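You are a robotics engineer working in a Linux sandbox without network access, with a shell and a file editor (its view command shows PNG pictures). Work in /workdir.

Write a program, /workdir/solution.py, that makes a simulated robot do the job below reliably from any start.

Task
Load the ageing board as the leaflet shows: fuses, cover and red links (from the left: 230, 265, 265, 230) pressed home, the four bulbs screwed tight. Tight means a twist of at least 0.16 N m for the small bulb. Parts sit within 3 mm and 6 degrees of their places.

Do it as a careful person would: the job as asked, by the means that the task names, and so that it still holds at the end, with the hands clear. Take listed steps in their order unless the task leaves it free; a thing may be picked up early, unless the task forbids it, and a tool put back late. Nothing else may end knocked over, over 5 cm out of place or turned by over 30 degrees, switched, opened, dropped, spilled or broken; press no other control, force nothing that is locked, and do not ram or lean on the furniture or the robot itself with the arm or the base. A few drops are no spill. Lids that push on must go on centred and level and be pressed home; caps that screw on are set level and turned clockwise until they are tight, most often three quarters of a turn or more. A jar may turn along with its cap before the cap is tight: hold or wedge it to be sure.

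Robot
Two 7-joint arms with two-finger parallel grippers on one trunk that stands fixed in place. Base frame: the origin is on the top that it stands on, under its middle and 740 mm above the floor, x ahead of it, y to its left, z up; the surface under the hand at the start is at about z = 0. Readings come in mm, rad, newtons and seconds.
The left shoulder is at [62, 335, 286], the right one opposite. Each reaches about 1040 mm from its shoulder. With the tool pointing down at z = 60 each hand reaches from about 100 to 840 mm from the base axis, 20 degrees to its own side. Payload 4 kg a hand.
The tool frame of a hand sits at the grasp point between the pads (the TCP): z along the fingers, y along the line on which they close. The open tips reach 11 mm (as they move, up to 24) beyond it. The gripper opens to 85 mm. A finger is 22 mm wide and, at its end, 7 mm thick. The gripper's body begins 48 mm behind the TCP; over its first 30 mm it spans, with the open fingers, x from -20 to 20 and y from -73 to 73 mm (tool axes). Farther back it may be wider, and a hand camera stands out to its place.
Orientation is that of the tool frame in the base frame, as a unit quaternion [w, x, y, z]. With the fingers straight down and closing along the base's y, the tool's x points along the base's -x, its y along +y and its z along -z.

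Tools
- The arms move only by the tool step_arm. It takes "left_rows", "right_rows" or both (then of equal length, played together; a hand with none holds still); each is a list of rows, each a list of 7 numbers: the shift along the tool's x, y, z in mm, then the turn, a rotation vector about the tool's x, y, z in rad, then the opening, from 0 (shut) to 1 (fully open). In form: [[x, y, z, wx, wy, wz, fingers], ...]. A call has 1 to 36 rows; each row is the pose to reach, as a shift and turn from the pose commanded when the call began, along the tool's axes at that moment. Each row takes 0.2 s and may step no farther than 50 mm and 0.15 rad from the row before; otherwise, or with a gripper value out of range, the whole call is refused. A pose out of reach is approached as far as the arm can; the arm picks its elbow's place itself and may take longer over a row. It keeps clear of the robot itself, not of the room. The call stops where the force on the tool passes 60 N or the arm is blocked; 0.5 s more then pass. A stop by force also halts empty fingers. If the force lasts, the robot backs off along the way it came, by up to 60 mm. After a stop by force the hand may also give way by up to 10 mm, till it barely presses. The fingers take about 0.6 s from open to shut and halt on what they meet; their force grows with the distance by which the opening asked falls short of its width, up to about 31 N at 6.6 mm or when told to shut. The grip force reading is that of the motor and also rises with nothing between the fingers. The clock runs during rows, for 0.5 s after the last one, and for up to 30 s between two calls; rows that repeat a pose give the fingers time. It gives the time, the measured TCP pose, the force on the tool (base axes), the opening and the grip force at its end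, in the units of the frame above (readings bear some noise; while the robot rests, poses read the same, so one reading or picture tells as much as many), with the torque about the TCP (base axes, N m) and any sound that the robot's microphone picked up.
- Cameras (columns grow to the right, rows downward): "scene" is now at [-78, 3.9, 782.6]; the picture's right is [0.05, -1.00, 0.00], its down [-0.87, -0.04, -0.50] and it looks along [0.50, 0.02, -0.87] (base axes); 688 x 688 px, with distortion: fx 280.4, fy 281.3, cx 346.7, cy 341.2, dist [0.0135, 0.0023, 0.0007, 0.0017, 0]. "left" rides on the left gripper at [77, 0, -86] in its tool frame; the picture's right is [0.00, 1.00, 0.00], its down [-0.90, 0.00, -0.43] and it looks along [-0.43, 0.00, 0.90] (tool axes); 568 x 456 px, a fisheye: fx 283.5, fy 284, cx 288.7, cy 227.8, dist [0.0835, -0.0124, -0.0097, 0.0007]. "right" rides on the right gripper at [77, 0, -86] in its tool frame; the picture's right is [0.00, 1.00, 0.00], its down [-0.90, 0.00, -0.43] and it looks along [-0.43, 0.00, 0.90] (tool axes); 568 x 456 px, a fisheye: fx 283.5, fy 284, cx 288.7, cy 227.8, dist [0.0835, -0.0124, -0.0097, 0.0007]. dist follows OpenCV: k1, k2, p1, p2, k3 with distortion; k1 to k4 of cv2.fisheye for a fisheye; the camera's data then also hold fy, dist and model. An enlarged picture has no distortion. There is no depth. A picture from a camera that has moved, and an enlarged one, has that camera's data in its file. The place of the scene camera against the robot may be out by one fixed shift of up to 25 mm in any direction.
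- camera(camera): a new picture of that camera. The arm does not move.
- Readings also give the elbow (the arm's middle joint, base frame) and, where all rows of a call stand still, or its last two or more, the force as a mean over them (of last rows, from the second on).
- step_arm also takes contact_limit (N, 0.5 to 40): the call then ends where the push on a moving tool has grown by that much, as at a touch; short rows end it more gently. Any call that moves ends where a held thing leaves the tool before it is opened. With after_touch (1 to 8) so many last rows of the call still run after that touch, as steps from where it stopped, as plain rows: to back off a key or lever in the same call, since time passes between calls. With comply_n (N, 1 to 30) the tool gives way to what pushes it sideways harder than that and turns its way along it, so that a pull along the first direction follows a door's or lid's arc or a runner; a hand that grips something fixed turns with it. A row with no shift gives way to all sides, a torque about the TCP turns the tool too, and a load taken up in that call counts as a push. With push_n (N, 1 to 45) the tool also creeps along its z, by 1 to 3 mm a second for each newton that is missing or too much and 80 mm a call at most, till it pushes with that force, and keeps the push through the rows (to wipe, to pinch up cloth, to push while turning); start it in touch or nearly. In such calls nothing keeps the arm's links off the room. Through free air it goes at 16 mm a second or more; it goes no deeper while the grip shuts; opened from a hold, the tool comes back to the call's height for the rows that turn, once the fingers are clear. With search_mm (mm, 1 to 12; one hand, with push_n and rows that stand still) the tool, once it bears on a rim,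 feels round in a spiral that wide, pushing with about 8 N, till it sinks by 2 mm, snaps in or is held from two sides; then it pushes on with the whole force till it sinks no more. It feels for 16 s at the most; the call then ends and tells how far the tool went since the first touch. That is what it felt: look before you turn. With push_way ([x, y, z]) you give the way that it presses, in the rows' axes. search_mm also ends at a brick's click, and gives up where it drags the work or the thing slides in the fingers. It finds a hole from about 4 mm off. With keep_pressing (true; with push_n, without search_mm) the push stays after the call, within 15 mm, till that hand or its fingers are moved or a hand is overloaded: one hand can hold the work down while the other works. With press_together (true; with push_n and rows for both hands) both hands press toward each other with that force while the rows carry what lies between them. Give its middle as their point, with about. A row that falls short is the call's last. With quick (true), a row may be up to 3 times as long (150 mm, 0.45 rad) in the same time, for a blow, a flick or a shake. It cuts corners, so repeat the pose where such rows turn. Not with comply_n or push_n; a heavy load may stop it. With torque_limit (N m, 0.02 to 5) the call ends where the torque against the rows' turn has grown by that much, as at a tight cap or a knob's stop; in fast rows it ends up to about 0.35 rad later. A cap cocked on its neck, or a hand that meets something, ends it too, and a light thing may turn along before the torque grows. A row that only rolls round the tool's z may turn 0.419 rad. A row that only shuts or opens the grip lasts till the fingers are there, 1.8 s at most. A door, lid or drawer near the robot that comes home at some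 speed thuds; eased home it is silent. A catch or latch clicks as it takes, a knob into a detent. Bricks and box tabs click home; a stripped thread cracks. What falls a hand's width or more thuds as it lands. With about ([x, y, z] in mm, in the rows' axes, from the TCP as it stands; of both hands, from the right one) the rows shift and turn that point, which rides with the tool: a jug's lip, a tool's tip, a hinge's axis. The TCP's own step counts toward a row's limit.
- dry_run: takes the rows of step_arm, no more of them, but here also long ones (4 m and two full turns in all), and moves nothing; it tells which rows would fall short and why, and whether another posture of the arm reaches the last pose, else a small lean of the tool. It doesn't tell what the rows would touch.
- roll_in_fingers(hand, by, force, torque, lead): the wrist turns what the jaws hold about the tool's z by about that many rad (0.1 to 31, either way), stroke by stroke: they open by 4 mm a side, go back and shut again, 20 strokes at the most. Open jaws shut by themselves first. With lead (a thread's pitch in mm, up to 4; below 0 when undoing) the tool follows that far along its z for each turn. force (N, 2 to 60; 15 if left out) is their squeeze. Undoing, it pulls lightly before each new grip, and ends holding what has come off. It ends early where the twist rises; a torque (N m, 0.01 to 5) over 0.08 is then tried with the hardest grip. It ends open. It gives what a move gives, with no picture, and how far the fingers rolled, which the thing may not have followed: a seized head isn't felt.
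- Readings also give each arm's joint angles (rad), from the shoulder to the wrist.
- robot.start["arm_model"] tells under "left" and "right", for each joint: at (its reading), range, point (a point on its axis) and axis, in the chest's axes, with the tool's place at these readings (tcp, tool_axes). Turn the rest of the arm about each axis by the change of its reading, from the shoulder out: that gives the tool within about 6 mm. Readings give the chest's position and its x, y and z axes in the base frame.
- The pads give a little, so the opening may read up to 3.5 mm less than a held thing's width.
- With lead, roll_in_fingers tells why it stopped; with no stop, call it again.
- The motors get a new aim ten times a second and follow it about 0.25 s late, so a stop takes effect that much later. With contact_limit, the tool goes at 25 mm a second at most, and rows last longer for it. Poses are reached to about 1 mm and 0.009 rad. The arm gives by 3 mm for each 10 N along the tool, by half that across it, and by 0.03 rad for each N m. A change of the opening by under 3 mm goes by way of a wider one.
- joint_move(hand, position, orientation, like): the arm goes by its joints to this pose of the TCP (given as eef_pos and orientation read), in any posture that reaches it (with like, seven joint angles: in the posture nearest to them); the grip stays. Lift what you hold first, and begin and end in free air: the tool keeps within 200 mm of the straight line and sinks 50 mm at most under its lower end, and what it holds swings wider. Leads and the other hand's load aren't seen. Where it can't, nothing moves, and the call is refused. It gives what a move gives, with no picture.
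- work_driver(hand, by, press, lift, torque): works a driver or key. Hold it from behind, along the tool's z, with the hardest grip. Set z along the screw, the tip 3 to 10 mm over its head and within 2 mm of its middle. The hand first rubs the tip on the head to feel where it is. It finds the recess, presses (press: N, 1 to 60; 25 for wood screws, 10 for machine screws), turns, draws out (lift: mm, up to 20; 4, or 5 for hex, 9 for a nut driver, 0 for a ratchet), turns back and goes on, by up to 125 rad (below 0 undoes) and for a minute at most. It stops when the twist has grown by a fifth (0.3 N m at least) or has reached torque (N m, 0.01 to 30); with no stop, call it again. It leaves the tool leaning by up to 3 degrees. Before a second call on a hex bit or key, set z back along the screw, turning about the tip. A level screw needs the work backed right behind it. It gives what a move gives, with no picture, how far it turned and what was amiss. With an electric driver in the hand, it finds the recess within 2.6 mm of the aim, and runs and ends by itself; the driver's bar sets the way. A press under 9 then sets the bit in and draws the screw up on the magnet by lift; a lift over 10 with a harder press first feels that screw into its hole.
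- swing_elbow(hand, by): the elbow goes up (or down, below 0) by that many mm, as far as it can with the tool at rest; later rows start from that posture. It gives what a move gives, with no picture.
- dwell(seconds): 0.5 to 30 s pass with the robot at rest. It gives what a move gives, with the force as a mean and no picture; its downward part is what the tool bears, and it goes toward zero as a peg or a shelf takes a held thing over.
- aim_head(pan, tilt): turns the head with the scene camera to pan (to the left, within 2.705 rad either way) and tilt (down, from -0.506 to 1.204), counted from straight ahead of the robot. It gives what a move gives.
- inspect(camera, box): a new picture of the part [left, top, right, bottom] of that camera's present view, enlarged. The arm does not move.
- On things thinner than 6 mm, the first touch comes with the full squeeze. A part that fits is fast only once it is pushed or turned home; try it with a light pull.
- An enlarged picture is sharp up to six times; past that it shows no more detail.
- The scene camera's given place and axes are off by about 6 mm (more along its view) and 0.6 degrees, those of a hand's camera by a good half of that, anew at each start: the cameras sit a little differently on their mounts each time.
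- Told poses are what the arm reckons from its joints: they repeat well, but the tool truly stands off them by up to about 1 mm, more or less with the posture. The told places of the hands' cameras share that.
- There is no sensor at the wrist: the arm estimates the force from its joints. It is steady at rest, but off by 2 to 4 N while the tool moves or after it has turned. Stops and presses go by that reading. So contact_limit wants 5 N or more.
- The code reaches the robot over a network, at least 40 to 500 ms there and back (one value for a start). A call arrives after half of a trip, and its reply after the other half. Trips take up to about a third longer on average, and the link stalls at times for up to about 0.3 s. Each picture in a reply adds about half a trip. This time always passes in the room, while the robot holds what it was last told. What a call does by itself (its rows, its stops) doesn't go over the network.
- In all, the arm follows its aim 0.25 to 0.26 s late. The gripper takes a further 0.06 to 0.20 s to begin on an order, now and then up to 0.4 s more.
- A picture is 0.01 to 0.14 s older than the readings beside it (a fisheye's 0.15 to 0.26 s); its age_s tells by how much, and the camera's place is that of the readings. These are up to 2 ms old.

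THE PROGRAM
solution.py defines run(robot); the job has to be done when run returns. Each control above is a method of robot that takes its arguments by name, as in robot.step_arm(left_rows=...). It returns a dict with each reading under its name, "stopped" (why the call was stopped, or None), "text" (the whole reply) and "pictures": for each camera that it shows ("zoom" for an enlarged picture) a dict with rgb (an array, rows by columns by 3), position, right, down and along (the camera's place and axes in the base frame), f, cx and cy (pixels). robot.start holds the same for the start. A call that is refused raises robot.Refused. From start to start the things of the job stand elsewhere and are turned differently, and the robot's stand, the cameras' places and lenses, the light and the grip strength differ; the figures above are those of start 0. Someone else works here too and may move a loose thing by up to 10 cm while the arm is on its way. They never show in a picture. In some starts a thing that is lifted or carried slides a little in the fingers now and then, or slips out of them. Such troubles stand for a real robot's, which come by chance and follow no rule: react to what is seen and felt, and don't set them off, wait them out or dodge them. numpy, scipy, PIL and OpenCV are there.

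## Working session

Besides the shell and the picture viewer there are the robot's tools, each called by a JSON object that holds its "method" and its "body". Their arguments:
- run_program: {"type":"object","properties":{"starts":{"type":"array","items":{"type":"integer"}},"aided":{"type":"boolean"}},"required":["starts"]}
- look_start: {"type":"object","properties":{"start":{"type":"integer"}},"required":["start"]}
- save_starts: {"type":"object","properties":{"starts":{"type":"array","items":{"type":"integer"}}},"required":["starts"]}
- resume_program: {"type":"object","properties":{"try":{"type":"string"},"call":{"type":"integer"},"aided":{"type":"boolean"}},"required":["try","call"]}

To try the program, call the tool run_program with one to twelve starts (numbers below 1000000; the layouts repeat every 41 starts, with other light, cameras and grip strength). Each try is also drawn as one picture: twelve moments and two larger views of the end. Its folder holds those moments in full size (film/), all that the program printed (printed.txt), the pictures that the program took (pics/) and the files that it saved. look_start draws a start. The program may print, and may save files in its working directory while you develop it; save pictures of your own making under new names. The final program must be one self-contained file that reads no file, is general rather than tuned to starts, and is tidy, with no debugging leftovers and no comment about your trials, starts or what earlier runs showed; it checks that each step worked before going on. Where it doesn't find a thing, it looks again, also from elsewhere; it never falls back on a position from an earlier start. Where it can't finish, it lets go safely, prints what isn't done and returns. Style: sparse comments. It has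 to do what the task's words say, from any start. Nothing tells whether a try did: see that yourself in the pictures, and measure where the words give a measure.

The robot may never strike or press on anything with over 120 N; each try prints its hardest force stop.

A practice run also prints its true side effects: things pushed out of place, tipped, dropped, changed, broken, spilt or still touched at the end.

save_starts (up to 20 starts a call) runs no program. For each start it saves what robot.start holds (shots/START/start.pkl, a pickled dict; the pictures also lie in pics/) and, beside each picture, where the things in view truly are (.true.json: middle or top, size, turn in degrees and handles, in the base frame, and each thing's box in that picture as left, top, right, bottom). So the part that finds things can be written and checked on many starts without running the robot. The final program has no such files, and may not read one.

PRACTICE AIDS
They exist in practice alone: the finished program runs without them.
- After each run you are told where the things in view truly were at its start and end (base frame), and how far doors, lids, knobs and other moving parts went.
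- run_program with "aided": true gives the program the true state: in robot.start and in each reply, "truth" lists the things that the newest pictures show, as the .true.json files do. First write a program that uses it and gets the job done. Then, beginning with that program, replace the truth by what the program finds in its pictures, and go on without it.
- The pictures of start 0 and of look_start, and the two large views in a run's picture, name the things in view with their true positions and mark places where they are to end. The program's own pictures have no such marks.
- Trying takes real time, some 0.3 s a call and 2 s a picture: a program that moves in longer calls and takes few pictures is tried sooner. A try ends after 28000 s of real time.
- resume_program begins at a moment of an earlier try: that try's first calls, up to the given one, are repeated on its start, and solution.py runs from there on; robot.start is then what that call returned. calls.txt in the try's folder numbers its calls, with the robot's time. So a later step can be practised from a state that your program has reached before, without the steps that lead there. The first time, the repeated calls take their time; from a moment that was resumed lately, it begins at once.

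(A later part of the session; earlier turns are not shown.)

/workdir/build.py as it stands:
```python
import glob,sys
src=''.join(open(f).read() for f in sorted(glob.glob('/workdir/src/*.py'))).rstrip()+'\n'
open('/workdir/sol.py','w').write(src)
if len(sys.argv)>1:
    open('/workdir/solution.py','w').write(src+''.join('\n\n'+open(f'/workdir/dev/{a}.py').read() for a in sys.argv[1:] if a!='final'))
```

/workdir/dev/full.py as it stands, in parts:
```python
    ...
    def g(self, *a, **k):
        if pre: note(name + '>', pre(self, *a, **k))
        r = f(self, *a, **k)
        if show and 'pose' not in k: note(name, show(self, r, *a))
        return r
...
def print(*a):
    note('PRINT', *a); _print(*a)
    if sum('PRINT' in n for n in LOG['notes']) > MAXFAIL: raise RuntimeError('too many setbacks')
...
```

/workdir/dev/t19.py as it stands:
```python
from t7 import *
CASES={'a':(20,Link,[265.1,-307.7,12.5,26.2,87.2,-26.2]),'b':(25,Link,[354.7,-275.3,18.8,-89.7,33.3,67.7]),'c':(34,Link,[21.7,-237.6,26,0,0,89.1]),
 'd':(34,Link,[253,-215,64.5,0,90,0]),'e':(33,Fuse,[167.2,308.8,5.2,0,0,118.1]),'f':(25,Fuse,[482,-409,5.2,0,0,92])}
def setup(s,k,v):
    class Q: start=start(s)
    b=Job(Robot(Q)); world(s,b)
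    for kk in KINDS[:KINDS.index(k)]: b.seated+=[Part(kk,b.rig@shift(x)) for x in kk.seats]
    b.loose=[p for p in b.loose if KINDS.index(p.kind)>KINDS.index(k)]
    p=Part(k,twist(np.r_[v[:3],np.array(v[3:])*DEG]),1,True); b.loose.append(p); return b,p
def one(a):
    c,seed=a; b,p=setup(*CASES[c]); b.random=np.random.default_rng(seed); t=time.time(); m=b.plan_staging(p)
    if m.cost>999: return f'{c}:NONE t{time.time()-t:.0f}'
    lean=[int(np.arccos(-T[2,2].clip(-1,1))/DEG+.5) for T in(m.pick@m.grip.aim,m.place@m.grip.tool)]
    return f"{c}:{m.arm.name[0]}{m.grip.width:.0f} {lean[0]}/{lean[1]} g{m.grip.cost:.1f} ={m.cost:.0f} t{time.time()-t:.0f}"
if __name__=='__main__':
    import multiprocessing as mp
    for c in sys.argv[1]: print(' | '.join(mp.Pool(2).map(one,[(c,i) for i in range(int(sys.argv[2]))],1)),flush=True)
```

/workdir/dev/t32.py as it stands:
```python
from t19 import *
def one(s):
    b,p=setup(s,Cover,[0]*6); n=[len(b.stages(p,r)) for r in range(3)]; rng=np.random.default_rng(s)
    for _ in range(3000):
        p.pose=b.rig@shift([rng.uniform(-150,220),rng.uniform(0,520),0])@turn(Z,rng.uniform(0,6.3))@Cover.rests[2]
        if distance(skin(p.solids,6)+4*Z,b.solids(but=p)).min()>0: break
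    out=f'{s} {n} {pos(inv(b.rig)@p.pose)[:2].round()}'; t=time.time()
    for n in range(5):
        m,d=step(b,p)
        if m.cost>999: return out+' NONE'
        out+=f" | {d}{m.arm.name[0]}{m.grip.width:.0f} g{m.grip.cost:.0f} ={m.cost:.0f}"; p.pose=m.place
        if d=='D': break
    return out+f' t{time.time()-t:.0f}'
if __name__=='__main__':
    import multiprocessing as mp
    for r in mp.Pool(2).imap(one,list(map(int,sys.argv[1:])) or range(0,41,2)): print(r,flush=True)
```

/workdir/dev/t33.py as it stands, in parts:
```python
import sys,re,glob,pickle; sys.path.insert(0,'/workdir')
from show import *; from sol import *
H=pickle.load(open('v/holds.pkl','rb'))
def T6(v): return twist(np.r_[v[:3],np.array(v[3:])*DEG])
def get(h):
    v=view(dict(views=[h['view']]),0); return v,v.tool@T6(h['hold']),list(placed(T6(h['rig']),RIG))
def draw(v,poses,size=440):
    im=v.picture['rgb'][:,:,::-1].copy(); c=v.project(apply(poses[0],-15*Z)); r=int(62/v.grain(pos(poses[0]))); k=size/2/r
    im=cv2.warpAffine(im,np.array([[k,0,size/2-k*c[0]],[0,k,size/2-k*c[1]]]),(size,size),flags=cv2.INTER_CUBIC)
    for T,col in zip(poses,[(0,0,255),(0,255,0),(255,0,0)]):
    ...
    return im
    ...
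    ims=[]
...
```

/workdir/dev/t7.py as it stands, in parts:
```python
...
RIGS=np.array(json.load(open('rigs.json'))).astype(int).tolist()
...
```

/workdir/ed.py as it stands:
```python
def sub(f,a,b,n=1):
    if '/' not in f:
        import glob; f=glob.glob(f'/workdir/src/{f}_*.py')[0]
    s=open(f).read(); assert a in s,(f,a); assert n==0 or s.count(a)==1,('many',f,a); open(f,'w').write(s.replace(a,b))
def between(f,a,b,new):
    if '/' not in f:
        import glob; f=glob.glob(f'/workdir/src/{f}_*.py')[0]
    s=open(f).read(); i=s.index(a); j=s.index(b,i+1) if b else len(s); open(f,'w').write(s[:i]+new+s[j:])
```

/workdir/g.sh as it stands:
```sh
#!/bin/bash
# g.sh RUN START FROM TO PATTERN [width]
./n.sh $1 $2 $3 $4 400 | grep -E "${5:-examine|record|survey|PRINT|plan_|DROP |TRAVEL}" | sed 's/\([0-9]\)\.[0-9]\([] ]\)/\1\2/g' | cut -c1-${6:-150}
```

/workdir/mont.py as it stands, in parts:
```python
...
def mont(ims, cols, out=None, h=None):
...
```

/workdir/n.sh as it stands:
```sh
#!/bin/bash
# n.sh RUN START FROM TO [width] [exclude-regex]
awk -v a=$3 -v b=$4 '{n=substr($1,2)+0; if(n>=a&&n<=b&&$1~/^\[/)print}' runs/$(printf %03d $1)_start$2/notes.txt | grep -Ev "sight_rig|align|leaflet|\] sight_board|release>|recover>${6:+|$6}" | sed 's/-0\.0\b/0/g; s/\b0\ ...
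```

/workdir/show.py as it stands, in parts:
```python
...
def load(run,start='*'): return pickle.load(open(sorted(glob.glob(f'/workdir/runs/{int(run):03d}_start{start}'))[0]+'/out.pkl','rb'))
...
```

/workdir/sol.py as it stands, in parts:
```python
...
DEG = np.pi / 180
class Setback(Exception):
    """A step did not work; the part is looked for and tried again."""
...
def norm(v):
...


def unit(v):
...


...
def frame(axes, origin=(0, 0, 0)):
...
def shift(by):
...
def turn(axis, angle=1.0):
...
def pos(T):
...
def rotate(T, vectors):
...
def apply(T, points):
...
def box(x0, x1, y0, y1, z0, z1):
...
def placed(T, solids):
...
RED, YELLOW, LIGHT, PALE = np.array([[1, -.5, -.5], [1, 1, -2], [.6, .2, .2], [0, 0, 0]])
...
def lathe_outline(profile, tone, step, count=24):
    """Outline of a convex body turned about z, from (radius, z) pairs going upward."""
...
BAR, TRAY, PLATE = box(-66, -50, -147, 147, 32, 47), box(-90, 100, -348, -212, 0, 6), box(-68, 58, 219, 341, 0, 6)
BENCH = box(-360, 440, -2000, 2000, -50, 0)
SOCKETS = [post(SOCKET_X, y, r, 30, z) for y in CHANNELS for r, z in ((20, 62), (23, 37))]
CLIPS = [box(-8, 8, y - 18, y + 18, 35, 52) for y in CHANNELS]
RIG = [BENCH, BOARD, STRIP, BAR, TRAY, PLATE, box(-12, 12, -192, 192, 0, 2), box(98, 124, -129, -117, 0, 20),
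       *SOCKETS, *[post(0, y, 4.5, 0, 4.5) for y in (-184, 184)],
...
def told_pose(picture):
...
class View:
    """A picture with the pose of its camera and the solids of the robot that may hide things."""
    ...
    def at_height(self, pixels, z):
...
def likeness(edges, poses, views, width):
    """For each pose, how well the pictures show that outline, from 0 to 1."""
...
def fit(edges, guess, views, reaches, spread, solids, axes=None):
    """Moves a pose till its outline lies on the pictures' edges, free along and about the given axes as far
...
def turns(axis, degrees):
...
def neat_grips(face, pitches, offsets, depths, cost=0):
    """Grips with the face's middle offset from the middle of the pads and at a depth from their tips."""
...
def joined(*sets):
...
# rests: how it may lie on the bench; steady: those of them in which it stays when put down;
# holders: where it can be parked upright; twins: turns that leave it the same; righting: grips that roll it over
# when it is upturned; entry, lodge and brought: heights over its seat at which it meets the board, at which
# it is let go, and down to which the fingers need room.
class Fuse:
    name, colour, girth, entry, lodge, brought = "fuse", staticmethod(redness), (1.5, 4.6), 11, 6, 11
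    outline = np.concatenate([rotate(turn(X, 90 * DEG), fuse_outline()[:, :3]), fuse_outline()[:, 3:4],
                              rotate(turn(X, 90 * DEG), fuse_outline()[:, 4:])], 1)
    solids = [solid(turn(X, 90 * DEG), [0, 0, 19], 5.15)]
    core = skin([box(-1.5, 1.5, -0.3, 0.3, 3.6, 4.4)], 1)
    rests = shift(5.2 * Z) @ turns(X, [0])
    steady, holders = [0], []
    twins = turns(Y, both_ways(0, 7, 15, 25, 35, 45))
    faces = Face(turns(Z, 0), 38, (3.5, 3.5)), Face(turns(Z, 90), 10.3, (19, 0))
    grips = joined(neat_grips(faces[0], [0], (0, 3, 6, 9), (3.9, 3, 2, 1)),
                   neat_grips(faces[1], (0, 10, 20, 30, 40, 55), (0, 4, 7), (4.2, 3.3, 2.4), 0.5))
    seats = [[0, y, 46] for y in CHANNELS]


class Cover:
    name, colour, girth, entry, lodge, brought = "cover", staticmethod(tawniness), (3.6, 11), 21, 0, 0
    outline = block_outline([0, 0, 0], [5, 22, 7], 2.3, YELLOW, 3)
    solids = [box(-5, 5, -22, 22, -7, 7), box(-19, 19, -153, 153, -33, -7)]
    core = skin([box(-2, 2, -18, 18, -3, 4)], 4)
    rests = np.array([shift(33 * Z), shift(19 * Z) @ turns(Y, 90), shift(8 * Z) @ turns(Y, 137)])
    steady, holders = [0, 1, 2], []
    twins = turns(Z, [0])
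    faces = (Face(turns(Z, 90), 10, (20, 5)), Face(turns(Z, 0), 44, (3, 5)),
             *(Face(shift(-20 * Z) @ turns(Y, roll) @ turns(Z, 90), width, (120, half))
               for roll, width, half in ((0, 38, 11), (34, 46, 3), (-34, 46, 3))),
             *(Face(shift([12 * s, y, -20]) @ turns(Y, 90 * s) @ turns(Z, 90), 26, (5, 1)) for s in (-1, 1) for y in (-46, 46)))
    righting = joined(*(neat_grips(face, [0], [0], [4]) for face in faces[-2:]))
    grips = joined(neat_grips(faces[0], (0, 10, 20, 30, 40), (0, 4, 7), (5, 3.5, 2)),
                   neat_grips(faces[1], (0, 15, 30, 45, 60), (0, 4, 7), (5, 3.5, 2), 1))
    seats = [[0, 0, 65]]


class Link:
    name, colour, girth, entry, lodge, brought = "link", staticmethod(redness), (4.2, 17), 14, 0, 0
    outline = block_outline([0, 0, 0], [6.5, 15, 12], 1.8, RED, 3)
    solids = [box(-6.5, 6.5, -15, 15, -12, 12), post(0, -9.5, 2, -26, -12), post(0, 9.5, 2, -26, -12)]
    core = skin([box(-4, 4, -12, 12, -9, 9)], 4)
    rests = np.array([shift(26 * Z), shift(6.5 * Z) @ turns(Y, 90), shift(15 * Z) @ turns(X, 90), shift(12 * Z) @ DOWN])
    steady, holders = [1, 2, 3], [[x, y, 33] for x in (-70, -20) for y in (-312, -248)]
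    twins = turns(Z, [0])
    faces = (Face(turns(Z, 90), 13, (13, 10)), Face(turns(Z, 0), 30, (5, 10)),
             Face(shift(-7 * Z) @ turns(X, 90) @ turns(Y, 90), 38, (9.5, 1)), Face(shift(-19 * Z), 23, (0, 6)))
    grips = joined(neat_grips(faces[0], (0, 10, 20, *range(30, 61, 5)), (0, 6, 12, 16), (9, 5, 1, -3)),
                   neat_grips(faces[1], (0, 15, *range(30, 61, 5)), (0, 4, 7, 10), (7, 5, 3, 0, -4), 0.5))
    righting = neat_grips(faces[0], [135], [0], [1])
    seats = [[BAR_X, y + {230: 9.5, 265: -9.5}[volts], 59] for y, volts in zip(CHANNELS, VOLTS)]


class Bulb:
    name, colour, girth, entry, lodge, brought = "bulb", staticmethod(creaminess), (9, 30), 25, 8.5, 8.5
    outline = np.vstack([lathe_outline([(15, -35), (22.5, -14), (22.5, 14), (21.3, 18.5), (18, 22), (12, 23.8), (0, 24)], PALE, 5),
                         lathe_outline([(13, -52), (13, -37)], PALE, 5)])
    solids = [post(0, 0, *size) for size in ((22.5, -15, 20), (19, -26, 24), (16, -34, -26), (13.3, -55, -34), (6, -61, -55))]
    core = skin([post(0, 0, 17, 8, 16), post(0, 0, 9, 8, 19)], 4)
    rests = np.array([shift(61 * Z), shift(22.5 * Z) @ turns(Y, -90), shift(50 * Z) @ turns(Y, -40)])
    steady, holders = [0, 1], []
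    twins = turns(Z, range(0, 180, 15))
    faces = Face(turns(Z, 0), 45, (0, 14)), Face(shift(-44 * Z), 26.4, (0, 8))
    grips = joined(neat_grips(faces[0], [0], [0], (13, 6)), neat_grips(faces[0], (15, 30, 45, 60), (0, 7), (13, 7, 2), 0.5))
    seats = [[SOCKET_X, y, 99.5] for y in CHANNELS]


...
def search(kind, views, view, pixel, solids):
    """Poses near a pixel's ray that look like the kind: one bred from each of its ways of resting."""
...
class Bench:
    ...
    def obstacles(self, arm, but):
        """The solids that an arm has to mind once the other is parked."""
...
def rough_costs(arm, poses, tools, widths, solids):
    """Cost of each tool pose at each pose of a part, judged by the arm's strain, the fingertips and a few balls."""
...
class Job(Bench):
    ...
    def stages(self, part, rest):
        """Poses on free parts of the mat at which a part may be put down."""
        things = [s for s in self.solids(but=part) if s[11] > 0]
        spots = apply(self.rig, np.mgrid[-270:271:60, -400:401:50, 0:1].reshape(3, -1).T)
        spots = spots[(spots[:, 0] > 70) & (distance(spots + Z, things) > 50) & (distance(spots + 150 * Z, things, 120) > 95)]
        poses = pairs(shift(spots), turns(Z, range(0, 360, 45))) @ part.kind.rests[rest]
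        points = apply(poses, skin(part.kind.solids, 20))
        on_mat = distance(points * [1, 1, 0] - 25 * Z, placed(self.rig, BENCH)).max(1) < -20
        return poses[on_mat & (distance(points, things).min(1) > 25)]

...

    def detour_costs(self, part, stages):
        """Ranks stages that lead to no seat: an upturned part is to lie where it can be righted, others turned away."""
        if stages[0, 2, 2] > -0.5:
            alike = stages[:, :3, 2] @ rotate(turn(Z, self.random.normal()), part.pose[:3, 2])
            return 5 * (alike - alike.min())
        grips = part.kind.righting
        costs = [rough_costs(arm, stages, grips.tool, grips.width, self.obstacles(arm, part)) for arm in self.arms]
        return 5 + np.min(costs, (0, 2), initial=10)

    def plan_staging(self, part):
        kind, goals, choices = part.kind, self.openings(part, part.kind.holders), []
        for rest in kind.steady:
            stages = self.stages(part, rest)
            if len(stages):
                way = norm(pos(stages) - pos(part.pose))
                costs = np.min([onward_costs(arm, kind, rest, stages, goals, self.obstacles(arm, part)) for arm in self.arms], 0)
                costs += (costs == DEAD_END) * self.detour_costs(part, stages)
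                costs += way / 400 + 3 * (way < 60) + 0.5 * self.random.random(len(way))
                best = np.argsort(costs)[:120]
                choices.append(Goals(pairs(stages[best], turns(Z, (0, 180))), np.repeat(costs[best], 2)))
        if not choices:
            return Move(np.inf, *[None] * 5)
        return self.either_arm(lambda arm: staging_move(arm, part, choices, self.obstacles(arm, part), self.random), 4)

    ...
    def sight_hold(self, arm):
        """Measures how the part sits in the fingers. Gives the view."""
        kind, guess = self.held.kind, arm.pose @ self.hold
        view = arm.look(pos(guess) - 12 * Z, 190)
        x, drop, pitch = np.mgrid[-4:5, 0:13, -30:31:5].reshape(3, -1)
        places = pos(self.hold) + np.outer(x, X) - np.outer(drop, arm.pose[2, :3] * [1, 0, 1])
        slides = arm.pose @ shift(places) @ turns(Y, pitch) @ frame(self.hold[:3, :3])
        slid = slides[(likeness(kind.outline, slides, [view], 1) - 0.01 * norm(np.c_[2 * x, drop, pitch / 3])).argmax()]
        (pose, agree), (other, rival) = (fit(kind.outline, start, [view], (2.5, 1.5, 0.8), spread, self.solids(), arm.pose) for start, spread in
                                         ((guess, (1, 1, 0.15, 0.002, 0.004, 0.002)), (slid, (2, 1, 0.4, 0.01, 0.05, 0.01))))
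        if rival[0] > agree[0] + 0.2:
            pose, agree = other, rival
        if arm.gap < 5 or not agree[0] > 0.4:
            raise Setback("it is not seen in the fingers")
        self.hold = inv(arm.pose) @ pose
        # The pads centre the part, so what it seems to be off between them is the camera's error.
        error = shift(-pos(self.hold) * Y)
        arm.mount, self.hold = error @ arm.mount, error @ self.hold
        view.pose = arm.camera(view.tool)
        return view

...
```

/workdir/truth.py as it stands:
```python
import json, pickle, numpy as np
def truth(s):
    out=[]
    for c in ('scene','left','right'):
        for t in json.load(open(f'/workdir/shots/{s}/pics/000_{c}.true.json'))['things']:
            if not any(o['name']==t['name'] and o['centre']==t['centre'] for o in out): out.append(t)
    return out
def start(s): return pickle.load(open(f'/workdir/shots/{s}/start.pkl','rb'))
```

View /workdir/v/a.png

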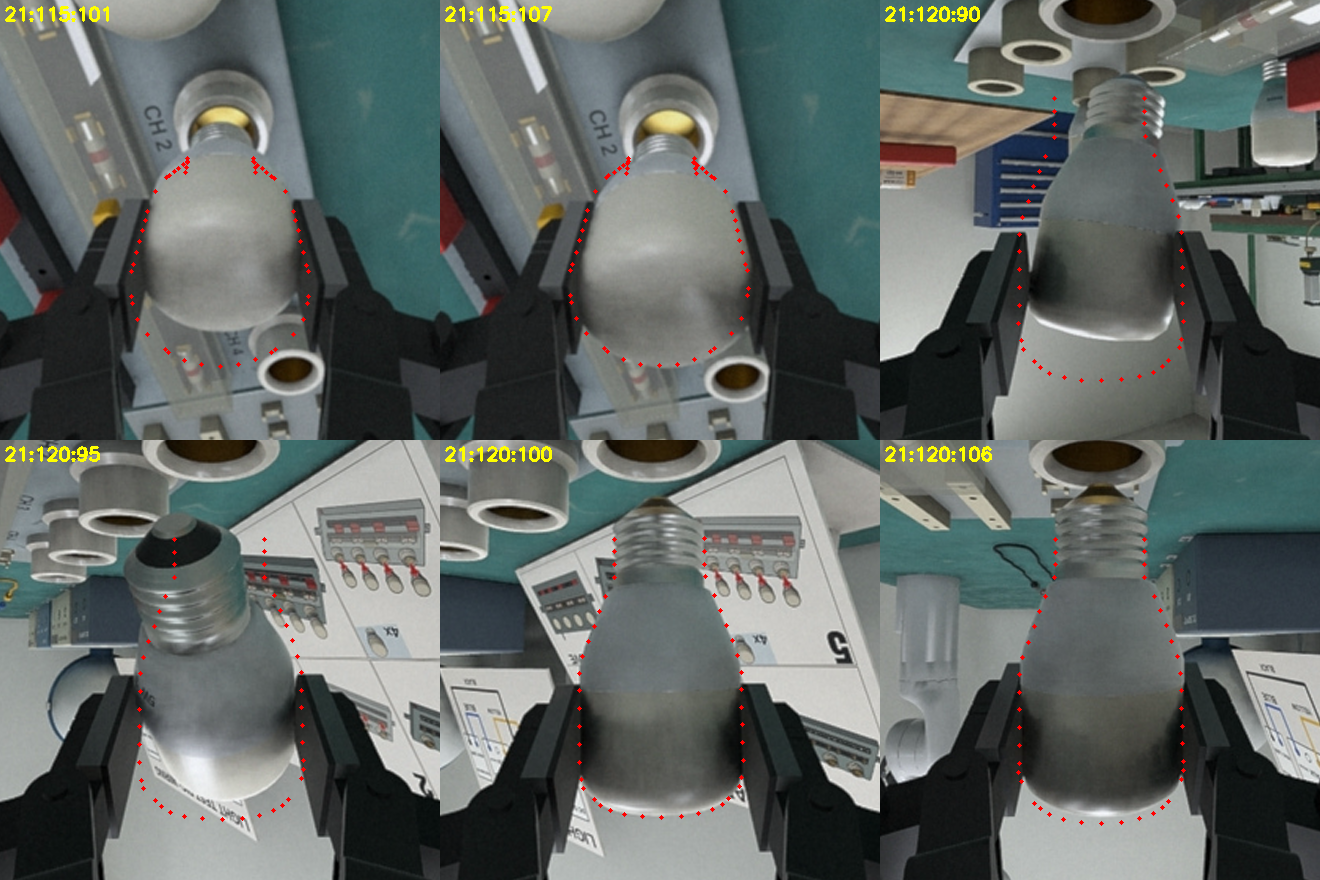

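```bash
cd /workdir && cat > dev/t34.py <<'E'
from t33 import *
def one(h):
    v,guess,S=get(h); tool=v.tool; hold=T6(h['hold']); kind=Bulb; t=time.time()
    x,drop,pitch,roll=np.mgrid[-4:5,0:13,-40:41:5,-8:9:4].reshape(4,-1)
    places=pos(hold)+np.outer(x,X)-np.outer(drop,tool[2,:3]*[1,0,1])
    slides=tool@shift(places)@turns(Y,pitch)@turns(unit(np.cross(Y,hold[:3,2])),roll)@frame(hold[:3,:3])
    sc=likeness(kind.outline,slides,[v],1); k=(sc-.005*norm(np.c_[2*x,drop,pitch/3,roll])).argmax(); slid=slides[k]
    (pose,agree),(other,rival)=(fit(kind.outline,s,[v],(2.5,1.5,.8),sp,S,tool) for s,sp in((guess,(1,1,.15,.002,.004,.002)),(slid,(2,1,.4,.01,.05,.01))))
    l=likeness(kind.outline,np.array([pose,other]),[v],.6)
    return dict(id=h['id'],a=agree[0],r=rival[0],l=l,k=[int(q[k]) for q in(x,drop,pitch,roll)],d=norm(apply(pose,-55*Z)-apply(other,-55*Z)),P=[pose,other],t=time.time()-t,lean=np.arccos(-tool[2,2])/DEG)
if __name__=='__main__':
    import multiprocessing as mp
    R=mp.Pool(2).map(one,H); pickle.dump(R,open('v/t34.pkl','wb'))
    print(np.mean([r['t'] for r in R]), np.percentile([r['l'][0] for r in R],[1,5,25,50,75]))
    for r in sorted(R,key=lambda r:r['l'][0]-r['l'][1]):
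        if r['d']>3 or r['l'][1]-r['l'][0]>.06: print(r['id'],f"lean {r['lean']:.0f} agree {r['a']:.2f} {r['r']:.2f} like",r['l'],r['k'],f"d {r['d']:.1f}")
E
python3 dev/t34.py | head -50
```

```text
1.2386959900549792 [0.31 0.53 0.6  0.63 0.67]
17:23:70 lean 0 agree 0.60 0.85 like [0.29 0.61] [-4, 7, 20, -4] d 15.0
21:115:101 lean 0 agree 0.58 0.81 like [0.37 0.68] [-4, 12, 20, 0] d 15.1
21:120:90 lean 60 agree 0.53 0.77 like [0.28 0.58] [-1, 9, -20, 8] d 21.7
16:34:90 lean 45 agree 0.72 0.95 like [0.65 0.94] [3, 4, 5, 0] d 7.5
17:15:85 lean 0 agree 0.68 0.59 like [0.49 0.76] [-3, 2, 20, 0] d 15.8
19:37:73 lean 30 agree 0.66 0.95 like [0.62 0.89] [-2, 4, -10, 0] d 8.6
17:22:100 lean 0 agree 0.65 0.67 like [0.43 0.66] [-2, 4, 20, 0] d 15.2
20:109:107 lean 0 agree 0.76 0.91 like [0.53 0.76] [-4, 2, 15, 0] d 9.1
17:10:90 lean 0 agree 0.78 0.85 like [0.59 0.81] [-2, 1, 20, 0] d 13.7
16:19:84 lean 0 agree 0.85 0.89 like [0.53 0.73] [-2, 3, 20, 0] d 12.8
20:61:94 lean 60 agree 0.59 0.88 like [0.34 0.53] [0, 3, -5, 0] d 8.1
16:31:97 lean 0 agree 0.80 0.86 like [0.56 0.73] [-3, 2, 10, 0] d 6.2
17:18:81 lean 15 agree 0.81 0.77 like [0.58 0.75] [-1, 6, -20, 0] d 20.2
21:116:86 lean 60 agree 0.71 0.88 like [0.51 0.68] [0, 1, -15, 0] d 9.7
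20:113:134 lean 0 agree 0.68 0.85 like [0.51 0.68] [-2, 5, 10, 0] d 9.3
20:61:104 lean 0 agree 0.81 0.81 like [0.65 0.81] [-4, 2, 10, 0] d 7.0
21:123:130 lean 45 agree 0.95 0.93 like [0.5  0.66] [1, 1, -10, 0] d 6.8
16:7:91 lean 15 agree 0.76 0.76 like [0.6  0.76] [-3, 10, 25, 0] d 21.6
18:47:69 lean 0 agree 0.64 0.86 like [0.6  0.76] [-1, 4, 10, 0] d 4.8
21:119:102 lean 45 agree 0.91 0.95 like [0.75 0.91] [1, 2, 5, 0] d 7.8
17:27:63 lean 0 agree 0.81 0.91 like [0.62 0.77] [-2, 0, 20, 0] d 13.7
18:38:70 lean 60 agree 0.83 0.95 like [0.63 0.78] [-2, 2, -5, 0] d 5.0
18:40:75 lean 0 agree 0.82 0.88 like [0.69 0.84] [-3, 2, 15, 0] d 9.3
21:120:95 lean 60 agree 0.56 0.80 like [0.3  0.45] [2, 6, 10, -4] d 11.7
18:39:65 lean 0 agree 0.82 0.77 like [0.62 0.76] [-4, 4, 15, 0] d 13.5
16:9:81 lean 0 agree 0.80 0.87 like [0.67 0.81] [-2, 1, 10, 0] d 6.2
19:37:87 lean 0 agree 0.82 0.84 like [0.7  0.84] [-3, 2, 15, 0] d 10.3
16:28:86 lean 0 agree 0.85 0.83 like [0.63 0.77] [-4, 3, 15, 0] d 9.6
18:39:69 lean 1 agree 0.87 0.90 like [0.59 0.72] [-3, 2, 15, 0] d 10.5
17:18:91 lean 0 agree 0.75 0.76 like [0.59 0.73] [-1, 1, 10, 0] d 8.7
17:23:75 lean 0 agree 0.77 0.92 like [0.57 0.7 ] [-1, 1, 10, -4] d 7.8
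21:116:90 lean 0 agree 0.87 0.93 like [0.64 0.77] [-3, 2, 10, 0] d 5.6
20:111:115 lean 0 agree 0.81 0.86 like [0.61 0.74] [-1, 1, 10, 0] d 8.8
20:111:121 lean 0 agree 0.89 0.82 like [0.61 0.74] [-3, 1, 10, 0] d 7.4
20:66:102 lean 0 agree 0.83 0.88 like [0.68 0.81] [-2, 1, 10, 0] d 9.6
21:123:116 lean 60 agree 0.84 0.94 like [0.58 0.71] [-1, 1, -5, 0] d 3.9
21:118:84 lean 0 agree 0.77 0.92 like [0.58 0.7 ] [-3, 1, 10, 0] d 6.5
16:28:82 lean 0 agree 0.81 0.86 like [0.64 0.77] [-3, 2, 10, 0] d 5.9
16:34:75 lean 0 agree 0.86 0.88 like [0.59 0.72] [-4, 1, 15, 0] d 10.9
16:16:99 lean 0 agree 0.82 0.79 like [0.54 0.66] [0, 9, 0, 0] d 9.1
20:108:92 lean 0 agree 0.73 0.85 like [0.67 0.79] [-4, 1, 20, 0] d 14.6
21:126:96 lean 0 agree 0.80 0.86 like [0.66 0.78] [-3, 2, 10, 0] d 5.8
16:3:96 lean 0 agree 0.79 0.79 like [0.59 0.71] [-3, 1, 10, 0] d 6.5
21:125:78 lean 0 agree 0.86 0.77 like [0.67 0.79] [-3, 1, 15, 0] d 9.4
16:29:89 lean 0 agree 0.87 0.93 like [0.61 0.72] [-3, 1, 10, 0] d 8.5
21:121:100 lean 0 agree 0.82 0.76 like [0.6  0.71] [-2, 2, 20, 0] d 15.8
21:125:84 lean 0 agree 0.89 0.88 like [0.69 0.8 ] [-2, 1, 10, 0] d 5.6
21:126:104 lean 0 agree 0.84 0.83 like [0.59 0.7 ] [-4, 2, 15, 0] d 8.2
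20:104:108 lean 0 agree 0.85 0.88 like [0.64 0.75] [-2, 1, 10, 0] d 5.7
```

```bash
cd /workdir && cat > dev/t34.py <<'E'
from t33 import *
OUT=np.vstack([lathe_outline([(15, -35), (22.5, -14), (22.5, 14), (21.3, 18.5), (18, 22), (12, 23.8), (0, 24)], PALE, 5),lathe_outline([(6,-60),(13,-54),(13,-46)],PALE,5)])
def one(h):
    v,guess,S=get(h); tool=v.tool; hold=T6(h['hold']); t=time.time()
    x,drop,pitch,roll=np.mgrid[-4:5,0:13,-40:41:5,-8:9:4].reshape(4,-1)
    places=pos(hold)+np.outer(x,X)-np.outer(drop,tool[2,:3]*[1,0,1])
    slides=tool@shift(places)@turns(Y,pitch)@turns(unit(np.cross(Y,hold[:3,2])),roll)@frame(hold[:3,:3])
    sc=likeness(OUT,slides,[v],1); k=(sc-.01*norm(np.c_[2*x,drop,pitch/3,roll])).argmax(); slid=slides[k]
    (pose,agree),(other,rival)=(fit(OUT,s,[v],(2.5,1.5,.8),sp,S,tool) for s,sp in((guess,(1,1,.15,.002,.004,.002)),(slid,(2,1,.4,.01,.05,.01))))
    l=likeness(OUT,np.array([pose,other]),[v],.6)
    return dict(id=h['id'],a=agree[0],r=rival[0],l=l,k=[int(q[k]) for q in(x,drop,pitch,roll)],d=norm(apply(pose,-55*Z)-apply(other,-55*Z)),P=[pose,other],t=time.time()-t,lean=np.arccos(-tool[2,2])/DEG)
if __name__=='__main__':
    import multiprocessing as mp
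    R=mp.Pool(2).map(one,H); pickle.dump(R,open('v/t34.pkl','wb'))
    print(np.percentile([r['a'] for r in R],[1,5,25,50,75]),np.percentile([r['d'] for r in R],[25,50,75,90]))
    R=sorted(R,key=lambda r:r['a']-r['r']); ims=[]
    for r in R[:20]:
        print(r['id'],f"lean {r['lean']:.0f} agree {r['a']:.2f} {r['r']:.2f} like",r['l'],r['k'],f"d {r['d']:.1f}")
        ims.append(draw(get([h for h in H if h['id']==r['id']][0])[0],r['P'])); cv2.putText(ims[-1],r['id'],(4,20),0,.7,(0,255,255),2)
    mont(ims[:12],4,'v/a.png',350)
E
python3 dev/t34.py
```

```text
[0.6  0.75 0.85 0.88 0.91] [0.29 0.51 2.56 5.44]
20:61:94 lean 60 agree 0.60 0.93 like [0.41 0.61] [1, 2, -10, 0] d 9.1
21:120:95 lean 60 agree 0.48 0.77 like [0.3  0.54] [1, 6, 10, -4] d 12.7
16:34:90 lean 45 agree 0.66 0.93 like [0.63 0.77] [2, 2, 5, 0] d 3.9
21:123:120 lean 30 agree 0.77 1.00 like [0.87 0.96] [0, 1, -5, 0] d 7.4
19:37:73 lean 30 agree 0.74 0.95 like [0.64 0.86] [-1, 4, -5, 0] d 5.6
20:113:134 lean 0 agree 0.70 0.90 like [0.56 0.71] [-1, 5, 0, 0] d 5.0
17:22:100 lean 0 agree 0.70 0.88 like [0.55 0.69] [0, 4, 0, 0] d 4.0
17:10:86 lean 30 agree 0.70 0.87 like [0.67 0.74] [-2, 0, -5, 0] d 3.2
16:28:72 lean 60 agree 0.79 0.95 like [0.52 0.66] [0, 0, -5, 0] d 4.9
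17:23:70 lean 0 agree 0.77 0.92 like [0.53 0.69] [1, 4, 0, 0] d 4.7
16:7:87 lean 60 agree 0.81 0.95 like [0.56 0.67] [0, 0, -10, 0] d 4.3
21:120:90 lean 60 agree 0.62 0.75 like [0.37 0.55] [1, 7, -20, 4] d 18.7
20:108:86 lean 60 agree 0.83 0.95 like [0.57 0.66] [-1, 2, -5, 0] d 4.4
21:123:116 lean 60 agree 0.78 0.90 like [0.58 0.67] [0, 0, -5, 0] d 4.2
16:31:81 lean 60 agree 0.86 0.97 like [0.59 0.68] [0, 1, -10, 0] d 4.6
17:23:66 lean 15 agree 0.85 0.95 like [0.77 0.74] [0, 0, 0, 0] d 0.3
18:38:76 lean 60 agree 0.83 0.93 like [0.62 0.7 ] [0, 1, -5, 0] d 3.8
17:15:85 lean 0 agree 0.75 0.85 like [0.58 0.74] [-1, 2, 0, 0] d 2.5
21:121:106 lean 30 agree 0.91 1.00 like [0.78 0.76] [0, 0, 0, 0] d 0.5
16:26:100 lean 1 agree 0.86 0.95 like [0.7  0.68] [0, 0, 0, 0] d 0.5
```

View /workdir/v/a.png

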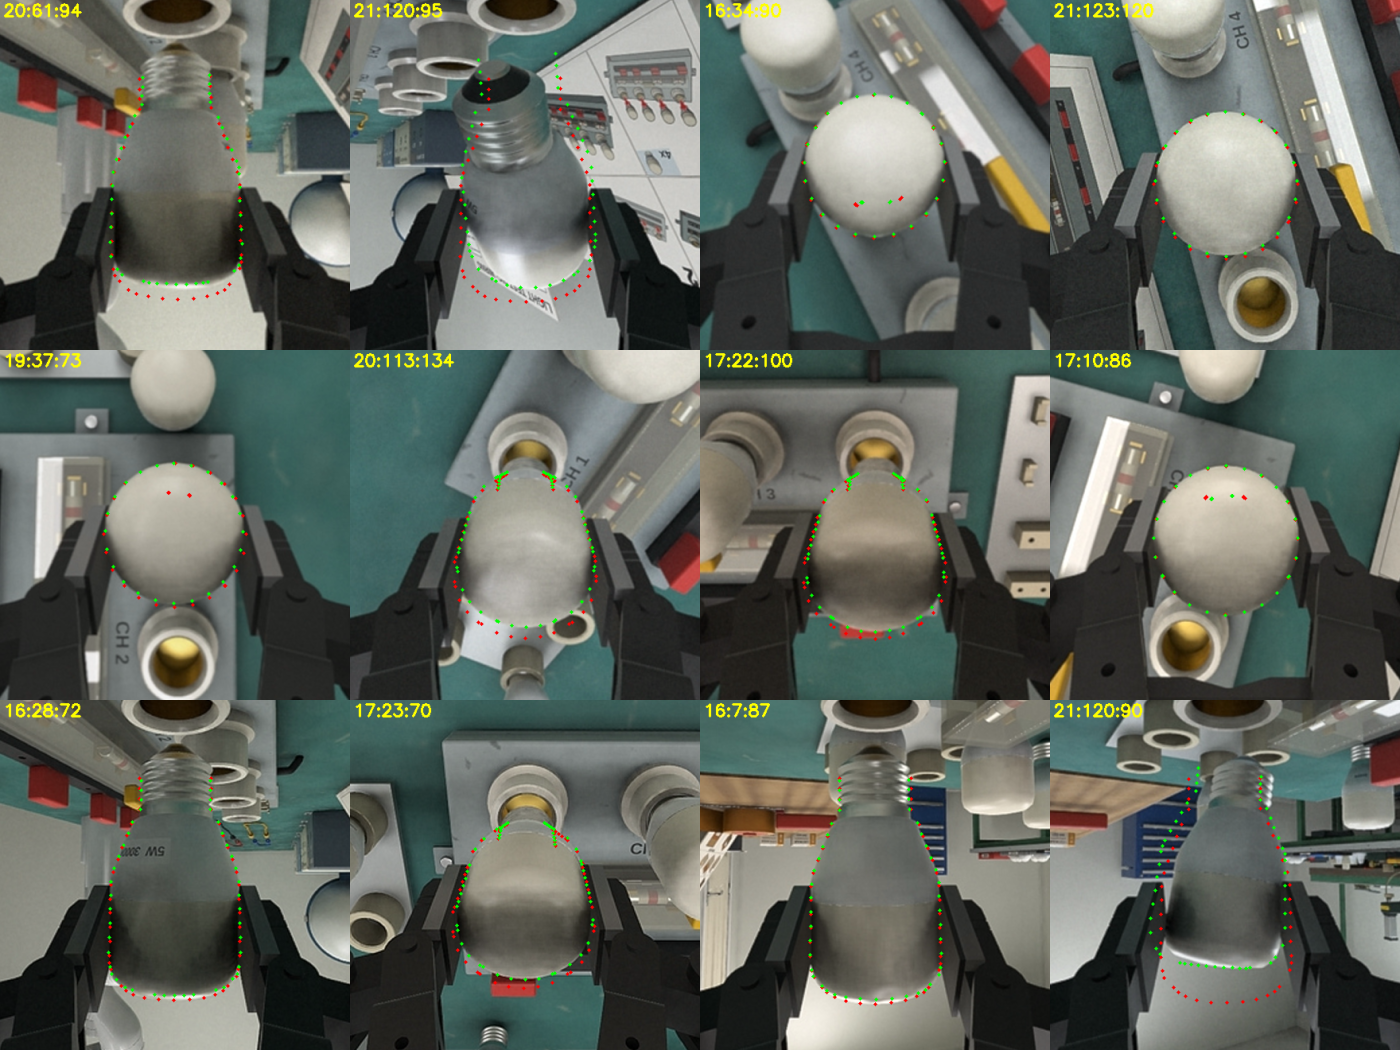

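```bash
cd /workdir && ./g.sh 21 119 168 195 "record|plan|pick gap|fit app" 150; ./g.sh 21 126 24 60 "record|plan|pick gap|fit app|PRINT" 150; ./g.sh 21 117 200 560 "record.*link|plan_st|pick gap.*link|PRINT|DROP " 140 | head -60; cat > e_tmp.py <<'E'
from ed import *
sub('i','''        if rival[0] > agree[0] + 0.2:
            pose, agree = other, rival
        if arm.gap < 5 or not agree[0] > 0.4:
            raise Setback("it is not seen in the fingers")''','''        least = 0.62 if kind is Bulb else 0.4
        if rival[0] > max(least, agree[0]) + 0.2:
            pose, agree = other, rival
        if arm.gap < 5 or not agree[0] > least:
            raise Setback("it is not seen square in the fingers")''')
sub('b',"BENCH = box(-360, 440, -2000, 2000, -50, 0)","BENCHES = [box(-360, 440, -2000, 490, -50, 0), box(-120, 440, 0, 2000, -50, 0)]")
sub('b',"RIG = [BENCH, ","RIG = [*BENCHES, ")
sub('i','''        spots = apply(self.rig, np.mgrid[-270:271:60, -400:401:50, 0:1].reshape(3, -1).T)''','''        spots = apply(self.rig, np.mgrid[-270:271:60, -400:600 if part.kind is Cover else 450:50, 0:1].reshape(3, -1).T)''')
sub('i',"placed(self.rig, BENCH))","placed(self.rig, BENCHES))")
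sub('i',"on_mat","borne",0)
sub('i',"Poses on free parts of the mat","Poses on free parts of the bench")
E
python3 e_tmp.py; python3 build.py; python3 - <<'E'
import sys; sys.path[:0]=['.','dev']
from t7 import *
for s,px in ((5,[(150,268)]),(9,[(235,212),(20,198)]),(13,[(30,190)]),(0,[(20,222)])):
    p=start(s)['pictures']['scene']; v=View(p,told_pose(p),[])
    print(s,[(v.at_height(np.array(q)*280/330+[0,180],0)-RIGS[s]).round().tolist() for q in px])
E
```

```text
[168 v51] fit approach [-0 -0 0. ] 0 [1.]
[180 v53] record cover[113 800 33 0 0 -97] 1.00S
[180 v53] plan_seating left cost 1 g1 w44 open 60 lean 15,15 to [295. 370. 65.]
[183 v54] fit approach [-0 -0 0. ] 0 [1.]
[187 v54] pick gap 43 cover[113 800 33 0 0 -96] 1.00 hold [-0 0 18 0 -165 0]
[24 v13] record link[456 -210 26 0 0 -152] 0.97S; fuse[360 -208 5 0 0 -76] 0.81S
[24 v13] plan_seating left cost 4 g0 w38 open 42 lean 0,0 to [293. 90. 57.]
[36 v17] fit approach [ 1 -0 0. ] 1 [0.81]
[39 v17] PRINT fuse: the fingers met something
[45 v19] record link[457 -214 26 0 0 26] 0.99S; link[414 -117 6 -27 -86 -27] 0.92S; fuse[362 -209 5 0 0 -77] 0.79S
[47 v20] record link[457 -214 26 0 0 -153] 1.00S; link[414 -117 6 -107 34 107] 0.95S; fuse[362 -209 5 0 0 -77] 0.75S
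[47 v20] plan_seating right cost 4 g0 w38 open 48 lean 0,0 to [295. 90. 57.]
[53 v21] fit approach [-0 1. 0. ] 0 [1.]
[58 v21] pick gap 38 fuse[361 -208 5 0 0 -78] 0.75 hold [9 0 18 0 -180 0]
[203 v52] plan_staging left cost 31 g4 w26 open 42 lean 58,41 to [204. 759. 19.]
[223 v55] plan_staging left cost 7 g1 w26 open 42 lean 0,0 to [504. 700. 19.]
[272 v63] pick gap 13 link[281 -82 26 0 0 115] 1.00 hold [0 0 19 122 -122 -10]
[296 v69] pick gap 13 link[552 68 26 0 0 80] 0.99 hold [-0 0 19 -110 110 -29]
[297 v69] DROP link [368 293 148 -147 -75 -30]
[299 v69] PRINT link: DROPPED
[308 v71] record link[348 292 41 17 85 1] 0.98S
[308 v71] plan_staging right cost 14 g1 w23 open 39 lean 11,5 to [505. 99. 6.]
[318 v72] PRINT link: the grip is not right
[324 v74] record link[349 293 43 6 89 -6] 0.85S
[324 v74] plan_staging left cost 13 g1 w23 open 33 lean 5,5 to [564. 699. 6.]
[334 v75] PRINT link: the grip is not right
[340 v77] record link[349 294 42 -118 20 -128] 0.92S
[340 v77] plan_staging right cost 17 g1 w23 open 33 lean 12,1 to [445. 159. 6.]
[350 v78] PRINT link: the grip is not right
[356 v80] record link[350 293 40 2 90 -2] 0.83S
[356 v80] plan_staging right cost 17 g2 w23 open 29 lean 5,3 to [505. 99. 6.]
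[363 v81] PRINT link: the grip is not right
[369 v83] record link[351 287 38 -12 89 12] 0.98S
[369 v83] plan_staging right cost 18 g3 w38 open 42 lean 3,3 to [505. 99. 6.]
[378 v84] PRINT link: the grip is not right
[384 v86] record link[351 287 38 -11 89 11] 0.88S
[384 v86] plan_staging right cost 21 g4 w38 open 42 lean 26,26 to [445. 159. 6.]
[392 v87] PRINT link: the grip is not right
[398 v89] record link[345 286 38 -114 -24 -114] 0.79S
[400 v90] record link[345 287 38 -114 -24 -114] 0.88S
[404 v92] record link[112 230 26 0 0 58] 1.00S
[411 v93] pick gap 13 link[114 230 26 0 0 57] 1.00 hold [-0 0 18 110 110 29]
[435 v99] record link[132 86 26 0 0 -52] 1.00S
[442 v100] pick gap 12 link[132 87 26 0 0 -52] 1.00 hold [0 0 15 -127 -127 0]
[450 v102] plan_staging False
[450 v102] PRINT link: no hand can get at it
[456 v104] record link[344 286 38 -113 -24 -113] 0.80S
[458 v105] record link[344 286 38 -19 88 19] 0.81S
[458 v105] plan_staging False
[458 v105] PRINT link: no hand can get at it
[463 v107] record link[344 286 38 -113 -24 -113] 0.90S
[463 v107] plan_staging left cost 17 g5 w30 open 40 lean 1,1 to [564. 699. 6.]
[474 v108] PRINT link: the grip is not right
[480 v110] record link[340 287 38 -106 -35 -106] 0.89S
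[480 v110] plan_staging right cost 18 g3 w30 open 36 lean 0,0 to [505. 39. 6.]
[489 v111] pick gap 31 link[340 285 38 -106 -34 -106] 0.89 hold [-10 0 19 0 89 0]
[498 v113] record link[505 38 6 -38 -84 -38] 0.90S
[498 v113] plan_staging left cost 9 g1 w38 open 54 lean 0,0 to [564. 699. 6.]
[506 v114] pick gap 30 link[505 39 6 -37 -84 -37] 0.90 hold [-3 0 23 166 0 -68]
[519 v117] record link[224 120 32 0 0 180] 0.90S
[526 v118] pick gap 13 link[225 120 32 0 0 -180] 0.90 hold [-0 0 14 -122 122 -10]
[542 v122] plan_staging left cost 6 g1 w26 open 42 lean 2,23 to [445. 339. 22.]
[551 v123] DROP bulb [371 490 149 -170 -7 7]
[553 v123] PRINT bulb: DROPPED
5 [[-91.0, 555.0, 0.0]]
9 [[-98.0, 522.0, 0.0], [-94.0, 1047.0, 0.0]]
13 [[-60.0, 883.0, 0.0]]
0 [[-62.0, 1041.0, 0.0]]
```

```bash
cd /workdir && timeout 570 python3 dev/t32.py 0 20 3 5 9 13 21 4
```

```text
0 [74, 76, 64] [-76. 490.] | Sl26 g1 =24 | Sl26 g1 =21 | Sr44 g2 =12 | Dl10 g1 =2 t132
20 [50, 63, 46] [-113.  513.] | Sl38 g1 =39 | Sl26 g4 =36 | Sl26 g1 =22 | Sl26 g1 =22 | Sl26 g1 =22 t185
3 [112, 115, 97] [180. 304.] | Sl26 g2 =13 | Dr44 g2 =6 t46
5 [68, 77, 61] [ 11. 507.] | Sl26 g1 =7 | Dr44 g2 =6 t40
9 [102, 113, 94] [168. 477.] | Sr46 g1 =39 | Sl46 g1 =38 | Sl26 g1 =8 | Dr44 g2 =6 t163
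13 [124, 125, 106] [170. 445.] | Sl26 g1 =7 | Dr44 g2 =6 t42
21 [28, 36, 25] [172. 478.] | Sl26 g3 =17 | Dr44 g2 =6 t34
4 [74, 83, 65] [-13. 504.] | Sl26 g1 =7 | Dr44 g2 =6 t43
```

```bash
cd /workdir && cat > e_tmp.py <<'E'
from ed import *
sub('b',"box(-120, 440, 0, 2000, -50, 0)","box(-85, 440, 0, 2000, -50, 0)")
between('i','''    def detour_costs(''','''    def plan_staging''','''    def detour_costs(self, part, rest, stages):
        """Ranks stages that lead to no seat: the part is to lie where it can be rolled over, or else turned away."""
        if rest not in part.kind.righting:
            alike = stages[:, :3, 2] @ rotate(turn(Z, self.random.normal()), part.pose[:3, 2])
            return 5 * (alike - alike.min())
        grips, upturned = part.kind.righting[rest], stages[:, 2, 2] < -0.5
        costs = [rough_costs(arm, stages, grips.tool, grips.width, self.obstacles(arm, part)) for arm in self.arms]
        return 5 * upturned + np.min(costs, (0, 2), initial=10)

''')
sub('i',"self.detour_costs(part, stages)","self.detour_costs(part, rest, stages)")
sub('e',"righting = joined(*(neat_grips(face, [0], [0], [4]) for face in faces[-2:]))","righting = {1: neat_grips(faces[1], [45], [0], [3.5]), 2: joined(*(neat_grips(face, [0], [0], [4]) for face in faces[-4:]))}")
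sub('e',"righting = neat_grips(faces[0], [135], [0], [1])","righting = {3: neat_grips(faces[0], [135], [0], [1])}")
sub('e',"steady, holders = [0], []","steady, holders, righting = [0], [], {}")
sub('e',"steady, holders = [0, 1], []","steady, holders, righting = [0, 1], [], {}")
sub('e','''righting: grips that roll it over
# when it is upturned; entry,''','''righting: grips that roll it out of
# some of its rests; entry,''')
E
python3 e_tmp.py; python3 build.py; timeout 570 python3 dev/t32.py 0 20 9 16 36 22 2 26
```

```text
0 [68, 72, 62] [-76. 490.] | Sl26 g1 =24 | Sl44 g2 =9 | Dl10 g0 =0 t68
20 [48, 60, 45] [-113.  513.] | Sl38 g1 =31 | Sl26 g1 =25 | Sl26 g1 =22 | Sl44 g1 =9 | Dl10 g0 =0 t133
9 [96, 108, 92] [168. 477.] | Sl46 g1 =29 | Sl26 g1 =8 | Dr44 g2 =6 t94
16 [114, 125, 105] [174. 444.] | Sl46 g1 =28 | Sl26 g1 =9 | Dl44 g2 =7 t123
36 [106, 104, 95] [ 48. 455.] | Sl46 g1 =29 | Sl26 g1 =7 | Dl44 g2 =5 t67
22 [102, 105, 89] [165. 435.] | Sl46 g1 =29 | Sl26 g1 =8 | Dr44 g2 =5 t113
2 [82, 88, 79] [ 84. 503.] | Sl26 g1 =26 | Sl26 g1 =7 | Dl44 g2 =7 t99
26 [72, 83, 67] [114. 423.] | Sl26 g5 =19 | Dl44 g2 =8 t112
```

```bash
cd /workdir && cat > dev/t35.py <<'E'
import sys,re,glob,collections; sys.path.insert(0,'/workdir')
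from show import load
C=collections.defaultdict(collections.Counter); G=collections.defaultdict(list)
for f in sorted(sum((glob.glob(f'runs/{int(r):03d}_*/notes.txt') for r in sys.argv[1:]),[])):
    plans={}; cur=None; L=None
    for l in open(f):
        m=re.search(r'(plan_\w+) \w+ cost (\S+) g(\S+) w(\S+)',l)
        if m: plans[m[1]]=(float(m[2])+2*(m[1]=='plan_staging'),m[4],m[1][5:8],float(m[3]))
        m=re.search(r'pick> (\w+)',l)
        if m and plans: p=min(plans.values()); cur=(m[1],p[1],p[2],'g>2.5' if p[3]>2.5 else ''); plans={}; C[cur]['n']+=1
        if cur and 'PRINT' in l and 'DROPPED' not in l:
            w=l.split(': ')[-1].strip()[-14:]; C[cur][w]+=1
            if 'not right' in w:
                L=L or load(*re.search(r'(\d+)_start(\d+)',f).groups()); c=L['calls'][int(l[1:].split()[0])-2]; h='left' if 'left_rows' in c['args'] else 'right'; G[cur].append(c['r'][h+'_finger_gap'])
            cur=None
        if 'release>' in l or 'DROP' in l: cur=None
for k in sorted(C): print(*k,dict(C[k]),G[k] or '')
E
python3 dev/t35.py 16 17 18 19 20 21
```

```text
bulb 26.4 sta  {'n': 19, 't where it was': 2, 'p is not right': 2, 'of the fingers': 1} [30.0, 30.0]
bulb 26.4 sta g>2.5 {'n': 1} 
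bulb 45.0 sea  {'n': 241, 's no clear way': 3, 't where it was': 4, ' met something': 1, 'does not go in': 1, 'of the fingers': 1} 
bulb 45.0 sta  {'n': 20, 't where it was': 4} 
bulb 45.0 sta g>2.5 {'n': 5, 't where it was': 1} 
cover 10.0 sea  {'n': 71, 'of the fingers': 1, 't where it was': 1} 
cover 26.0 sta  {'n': 13, 'p is not right': 1, 'of the fingers': 1} [31.2]
cover 26.0 sta g>2.5 {'n': 4, 't where it was': 1, 'p is not right': 2} [5.2, 32.5]
cover 38.0 sta  {'n': 3, 'of the fingers': 1} 
cover 38.0 sta g>2.5 {'n': 2, 'p is not right': 2} [42.8, 50.0]
cover 44.0 sea  {'n': 18, 'of the fingers': 1, 'p is not right': 1} [0.0]
cover 44.0 sta  {'n': 2} 
cover 44.0 sta g>2.5 {'n': 1} 
cover 46.0 sta  {'n': 43, 'of the fingers': 2, 't where it was': 1, 'p is not right': 2} [52.8, 43.2]
cover 46.0 sta g>2.5 {'n': 1, 'p is not right': 1} [41.1]
fuse 10.3 sea  {'n': 78} 
fuse 10.3 sea g>2.5 {'n': 3} 
fuse 10.3 sta  {'n': 20} 
fuse 10.3 sta g>2.5 {'n': 10} 
fuse 38.0 sea  {'n': 247, 'p is not right': 1, 't where it was': 14, ' nothing moved': 1, ' met something': 12, 'of the fingers': 1} [0.0]
fuse 38.0 sta  {'n': 18} 
fuse 38.0 sta g>2.5 {'n': 4, 'p is not right': 2} [28.4, 10.0]
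link 13.0 sea  {'n': 176, 'of the fingers': 3} 
link 13.0 sta  {'n': 12, 's no clear way': 3} 
link 13.0 sta g>2.5 {'n': 8, 's no clear way': 2} 
link 23.0 sta  {'n': 11, 'p is not right': 6, 's no clear way': 1} [30.0, 0.0, 26.7, 30.9, 27.6, 4.5]
link 23.0 sta g>2.5 {'n': 3, 'p is not right': 2} [4.0, 31.5]
link 30.0 sea  {'n': 94, 'of the fingers': 1, 's no clear way': 2} 
link 30.0 sea g>2.5 {'n': 9} 
link 30.0 sta  {'n': 24, 't where it was': 2} 
link 30.0 sta g>2.5 {'n': 9, 'of the fingers': 2, 'p is not right': 1} [33.3]
link 38.0 sta  {'n': 17, 'p is not right': 1} [25.7]
link 38.0 sta g>2.5 {'n': 5, 's no clear way': 1, 'p is not right': 3} [31.2, 27.3, 24.3]
```

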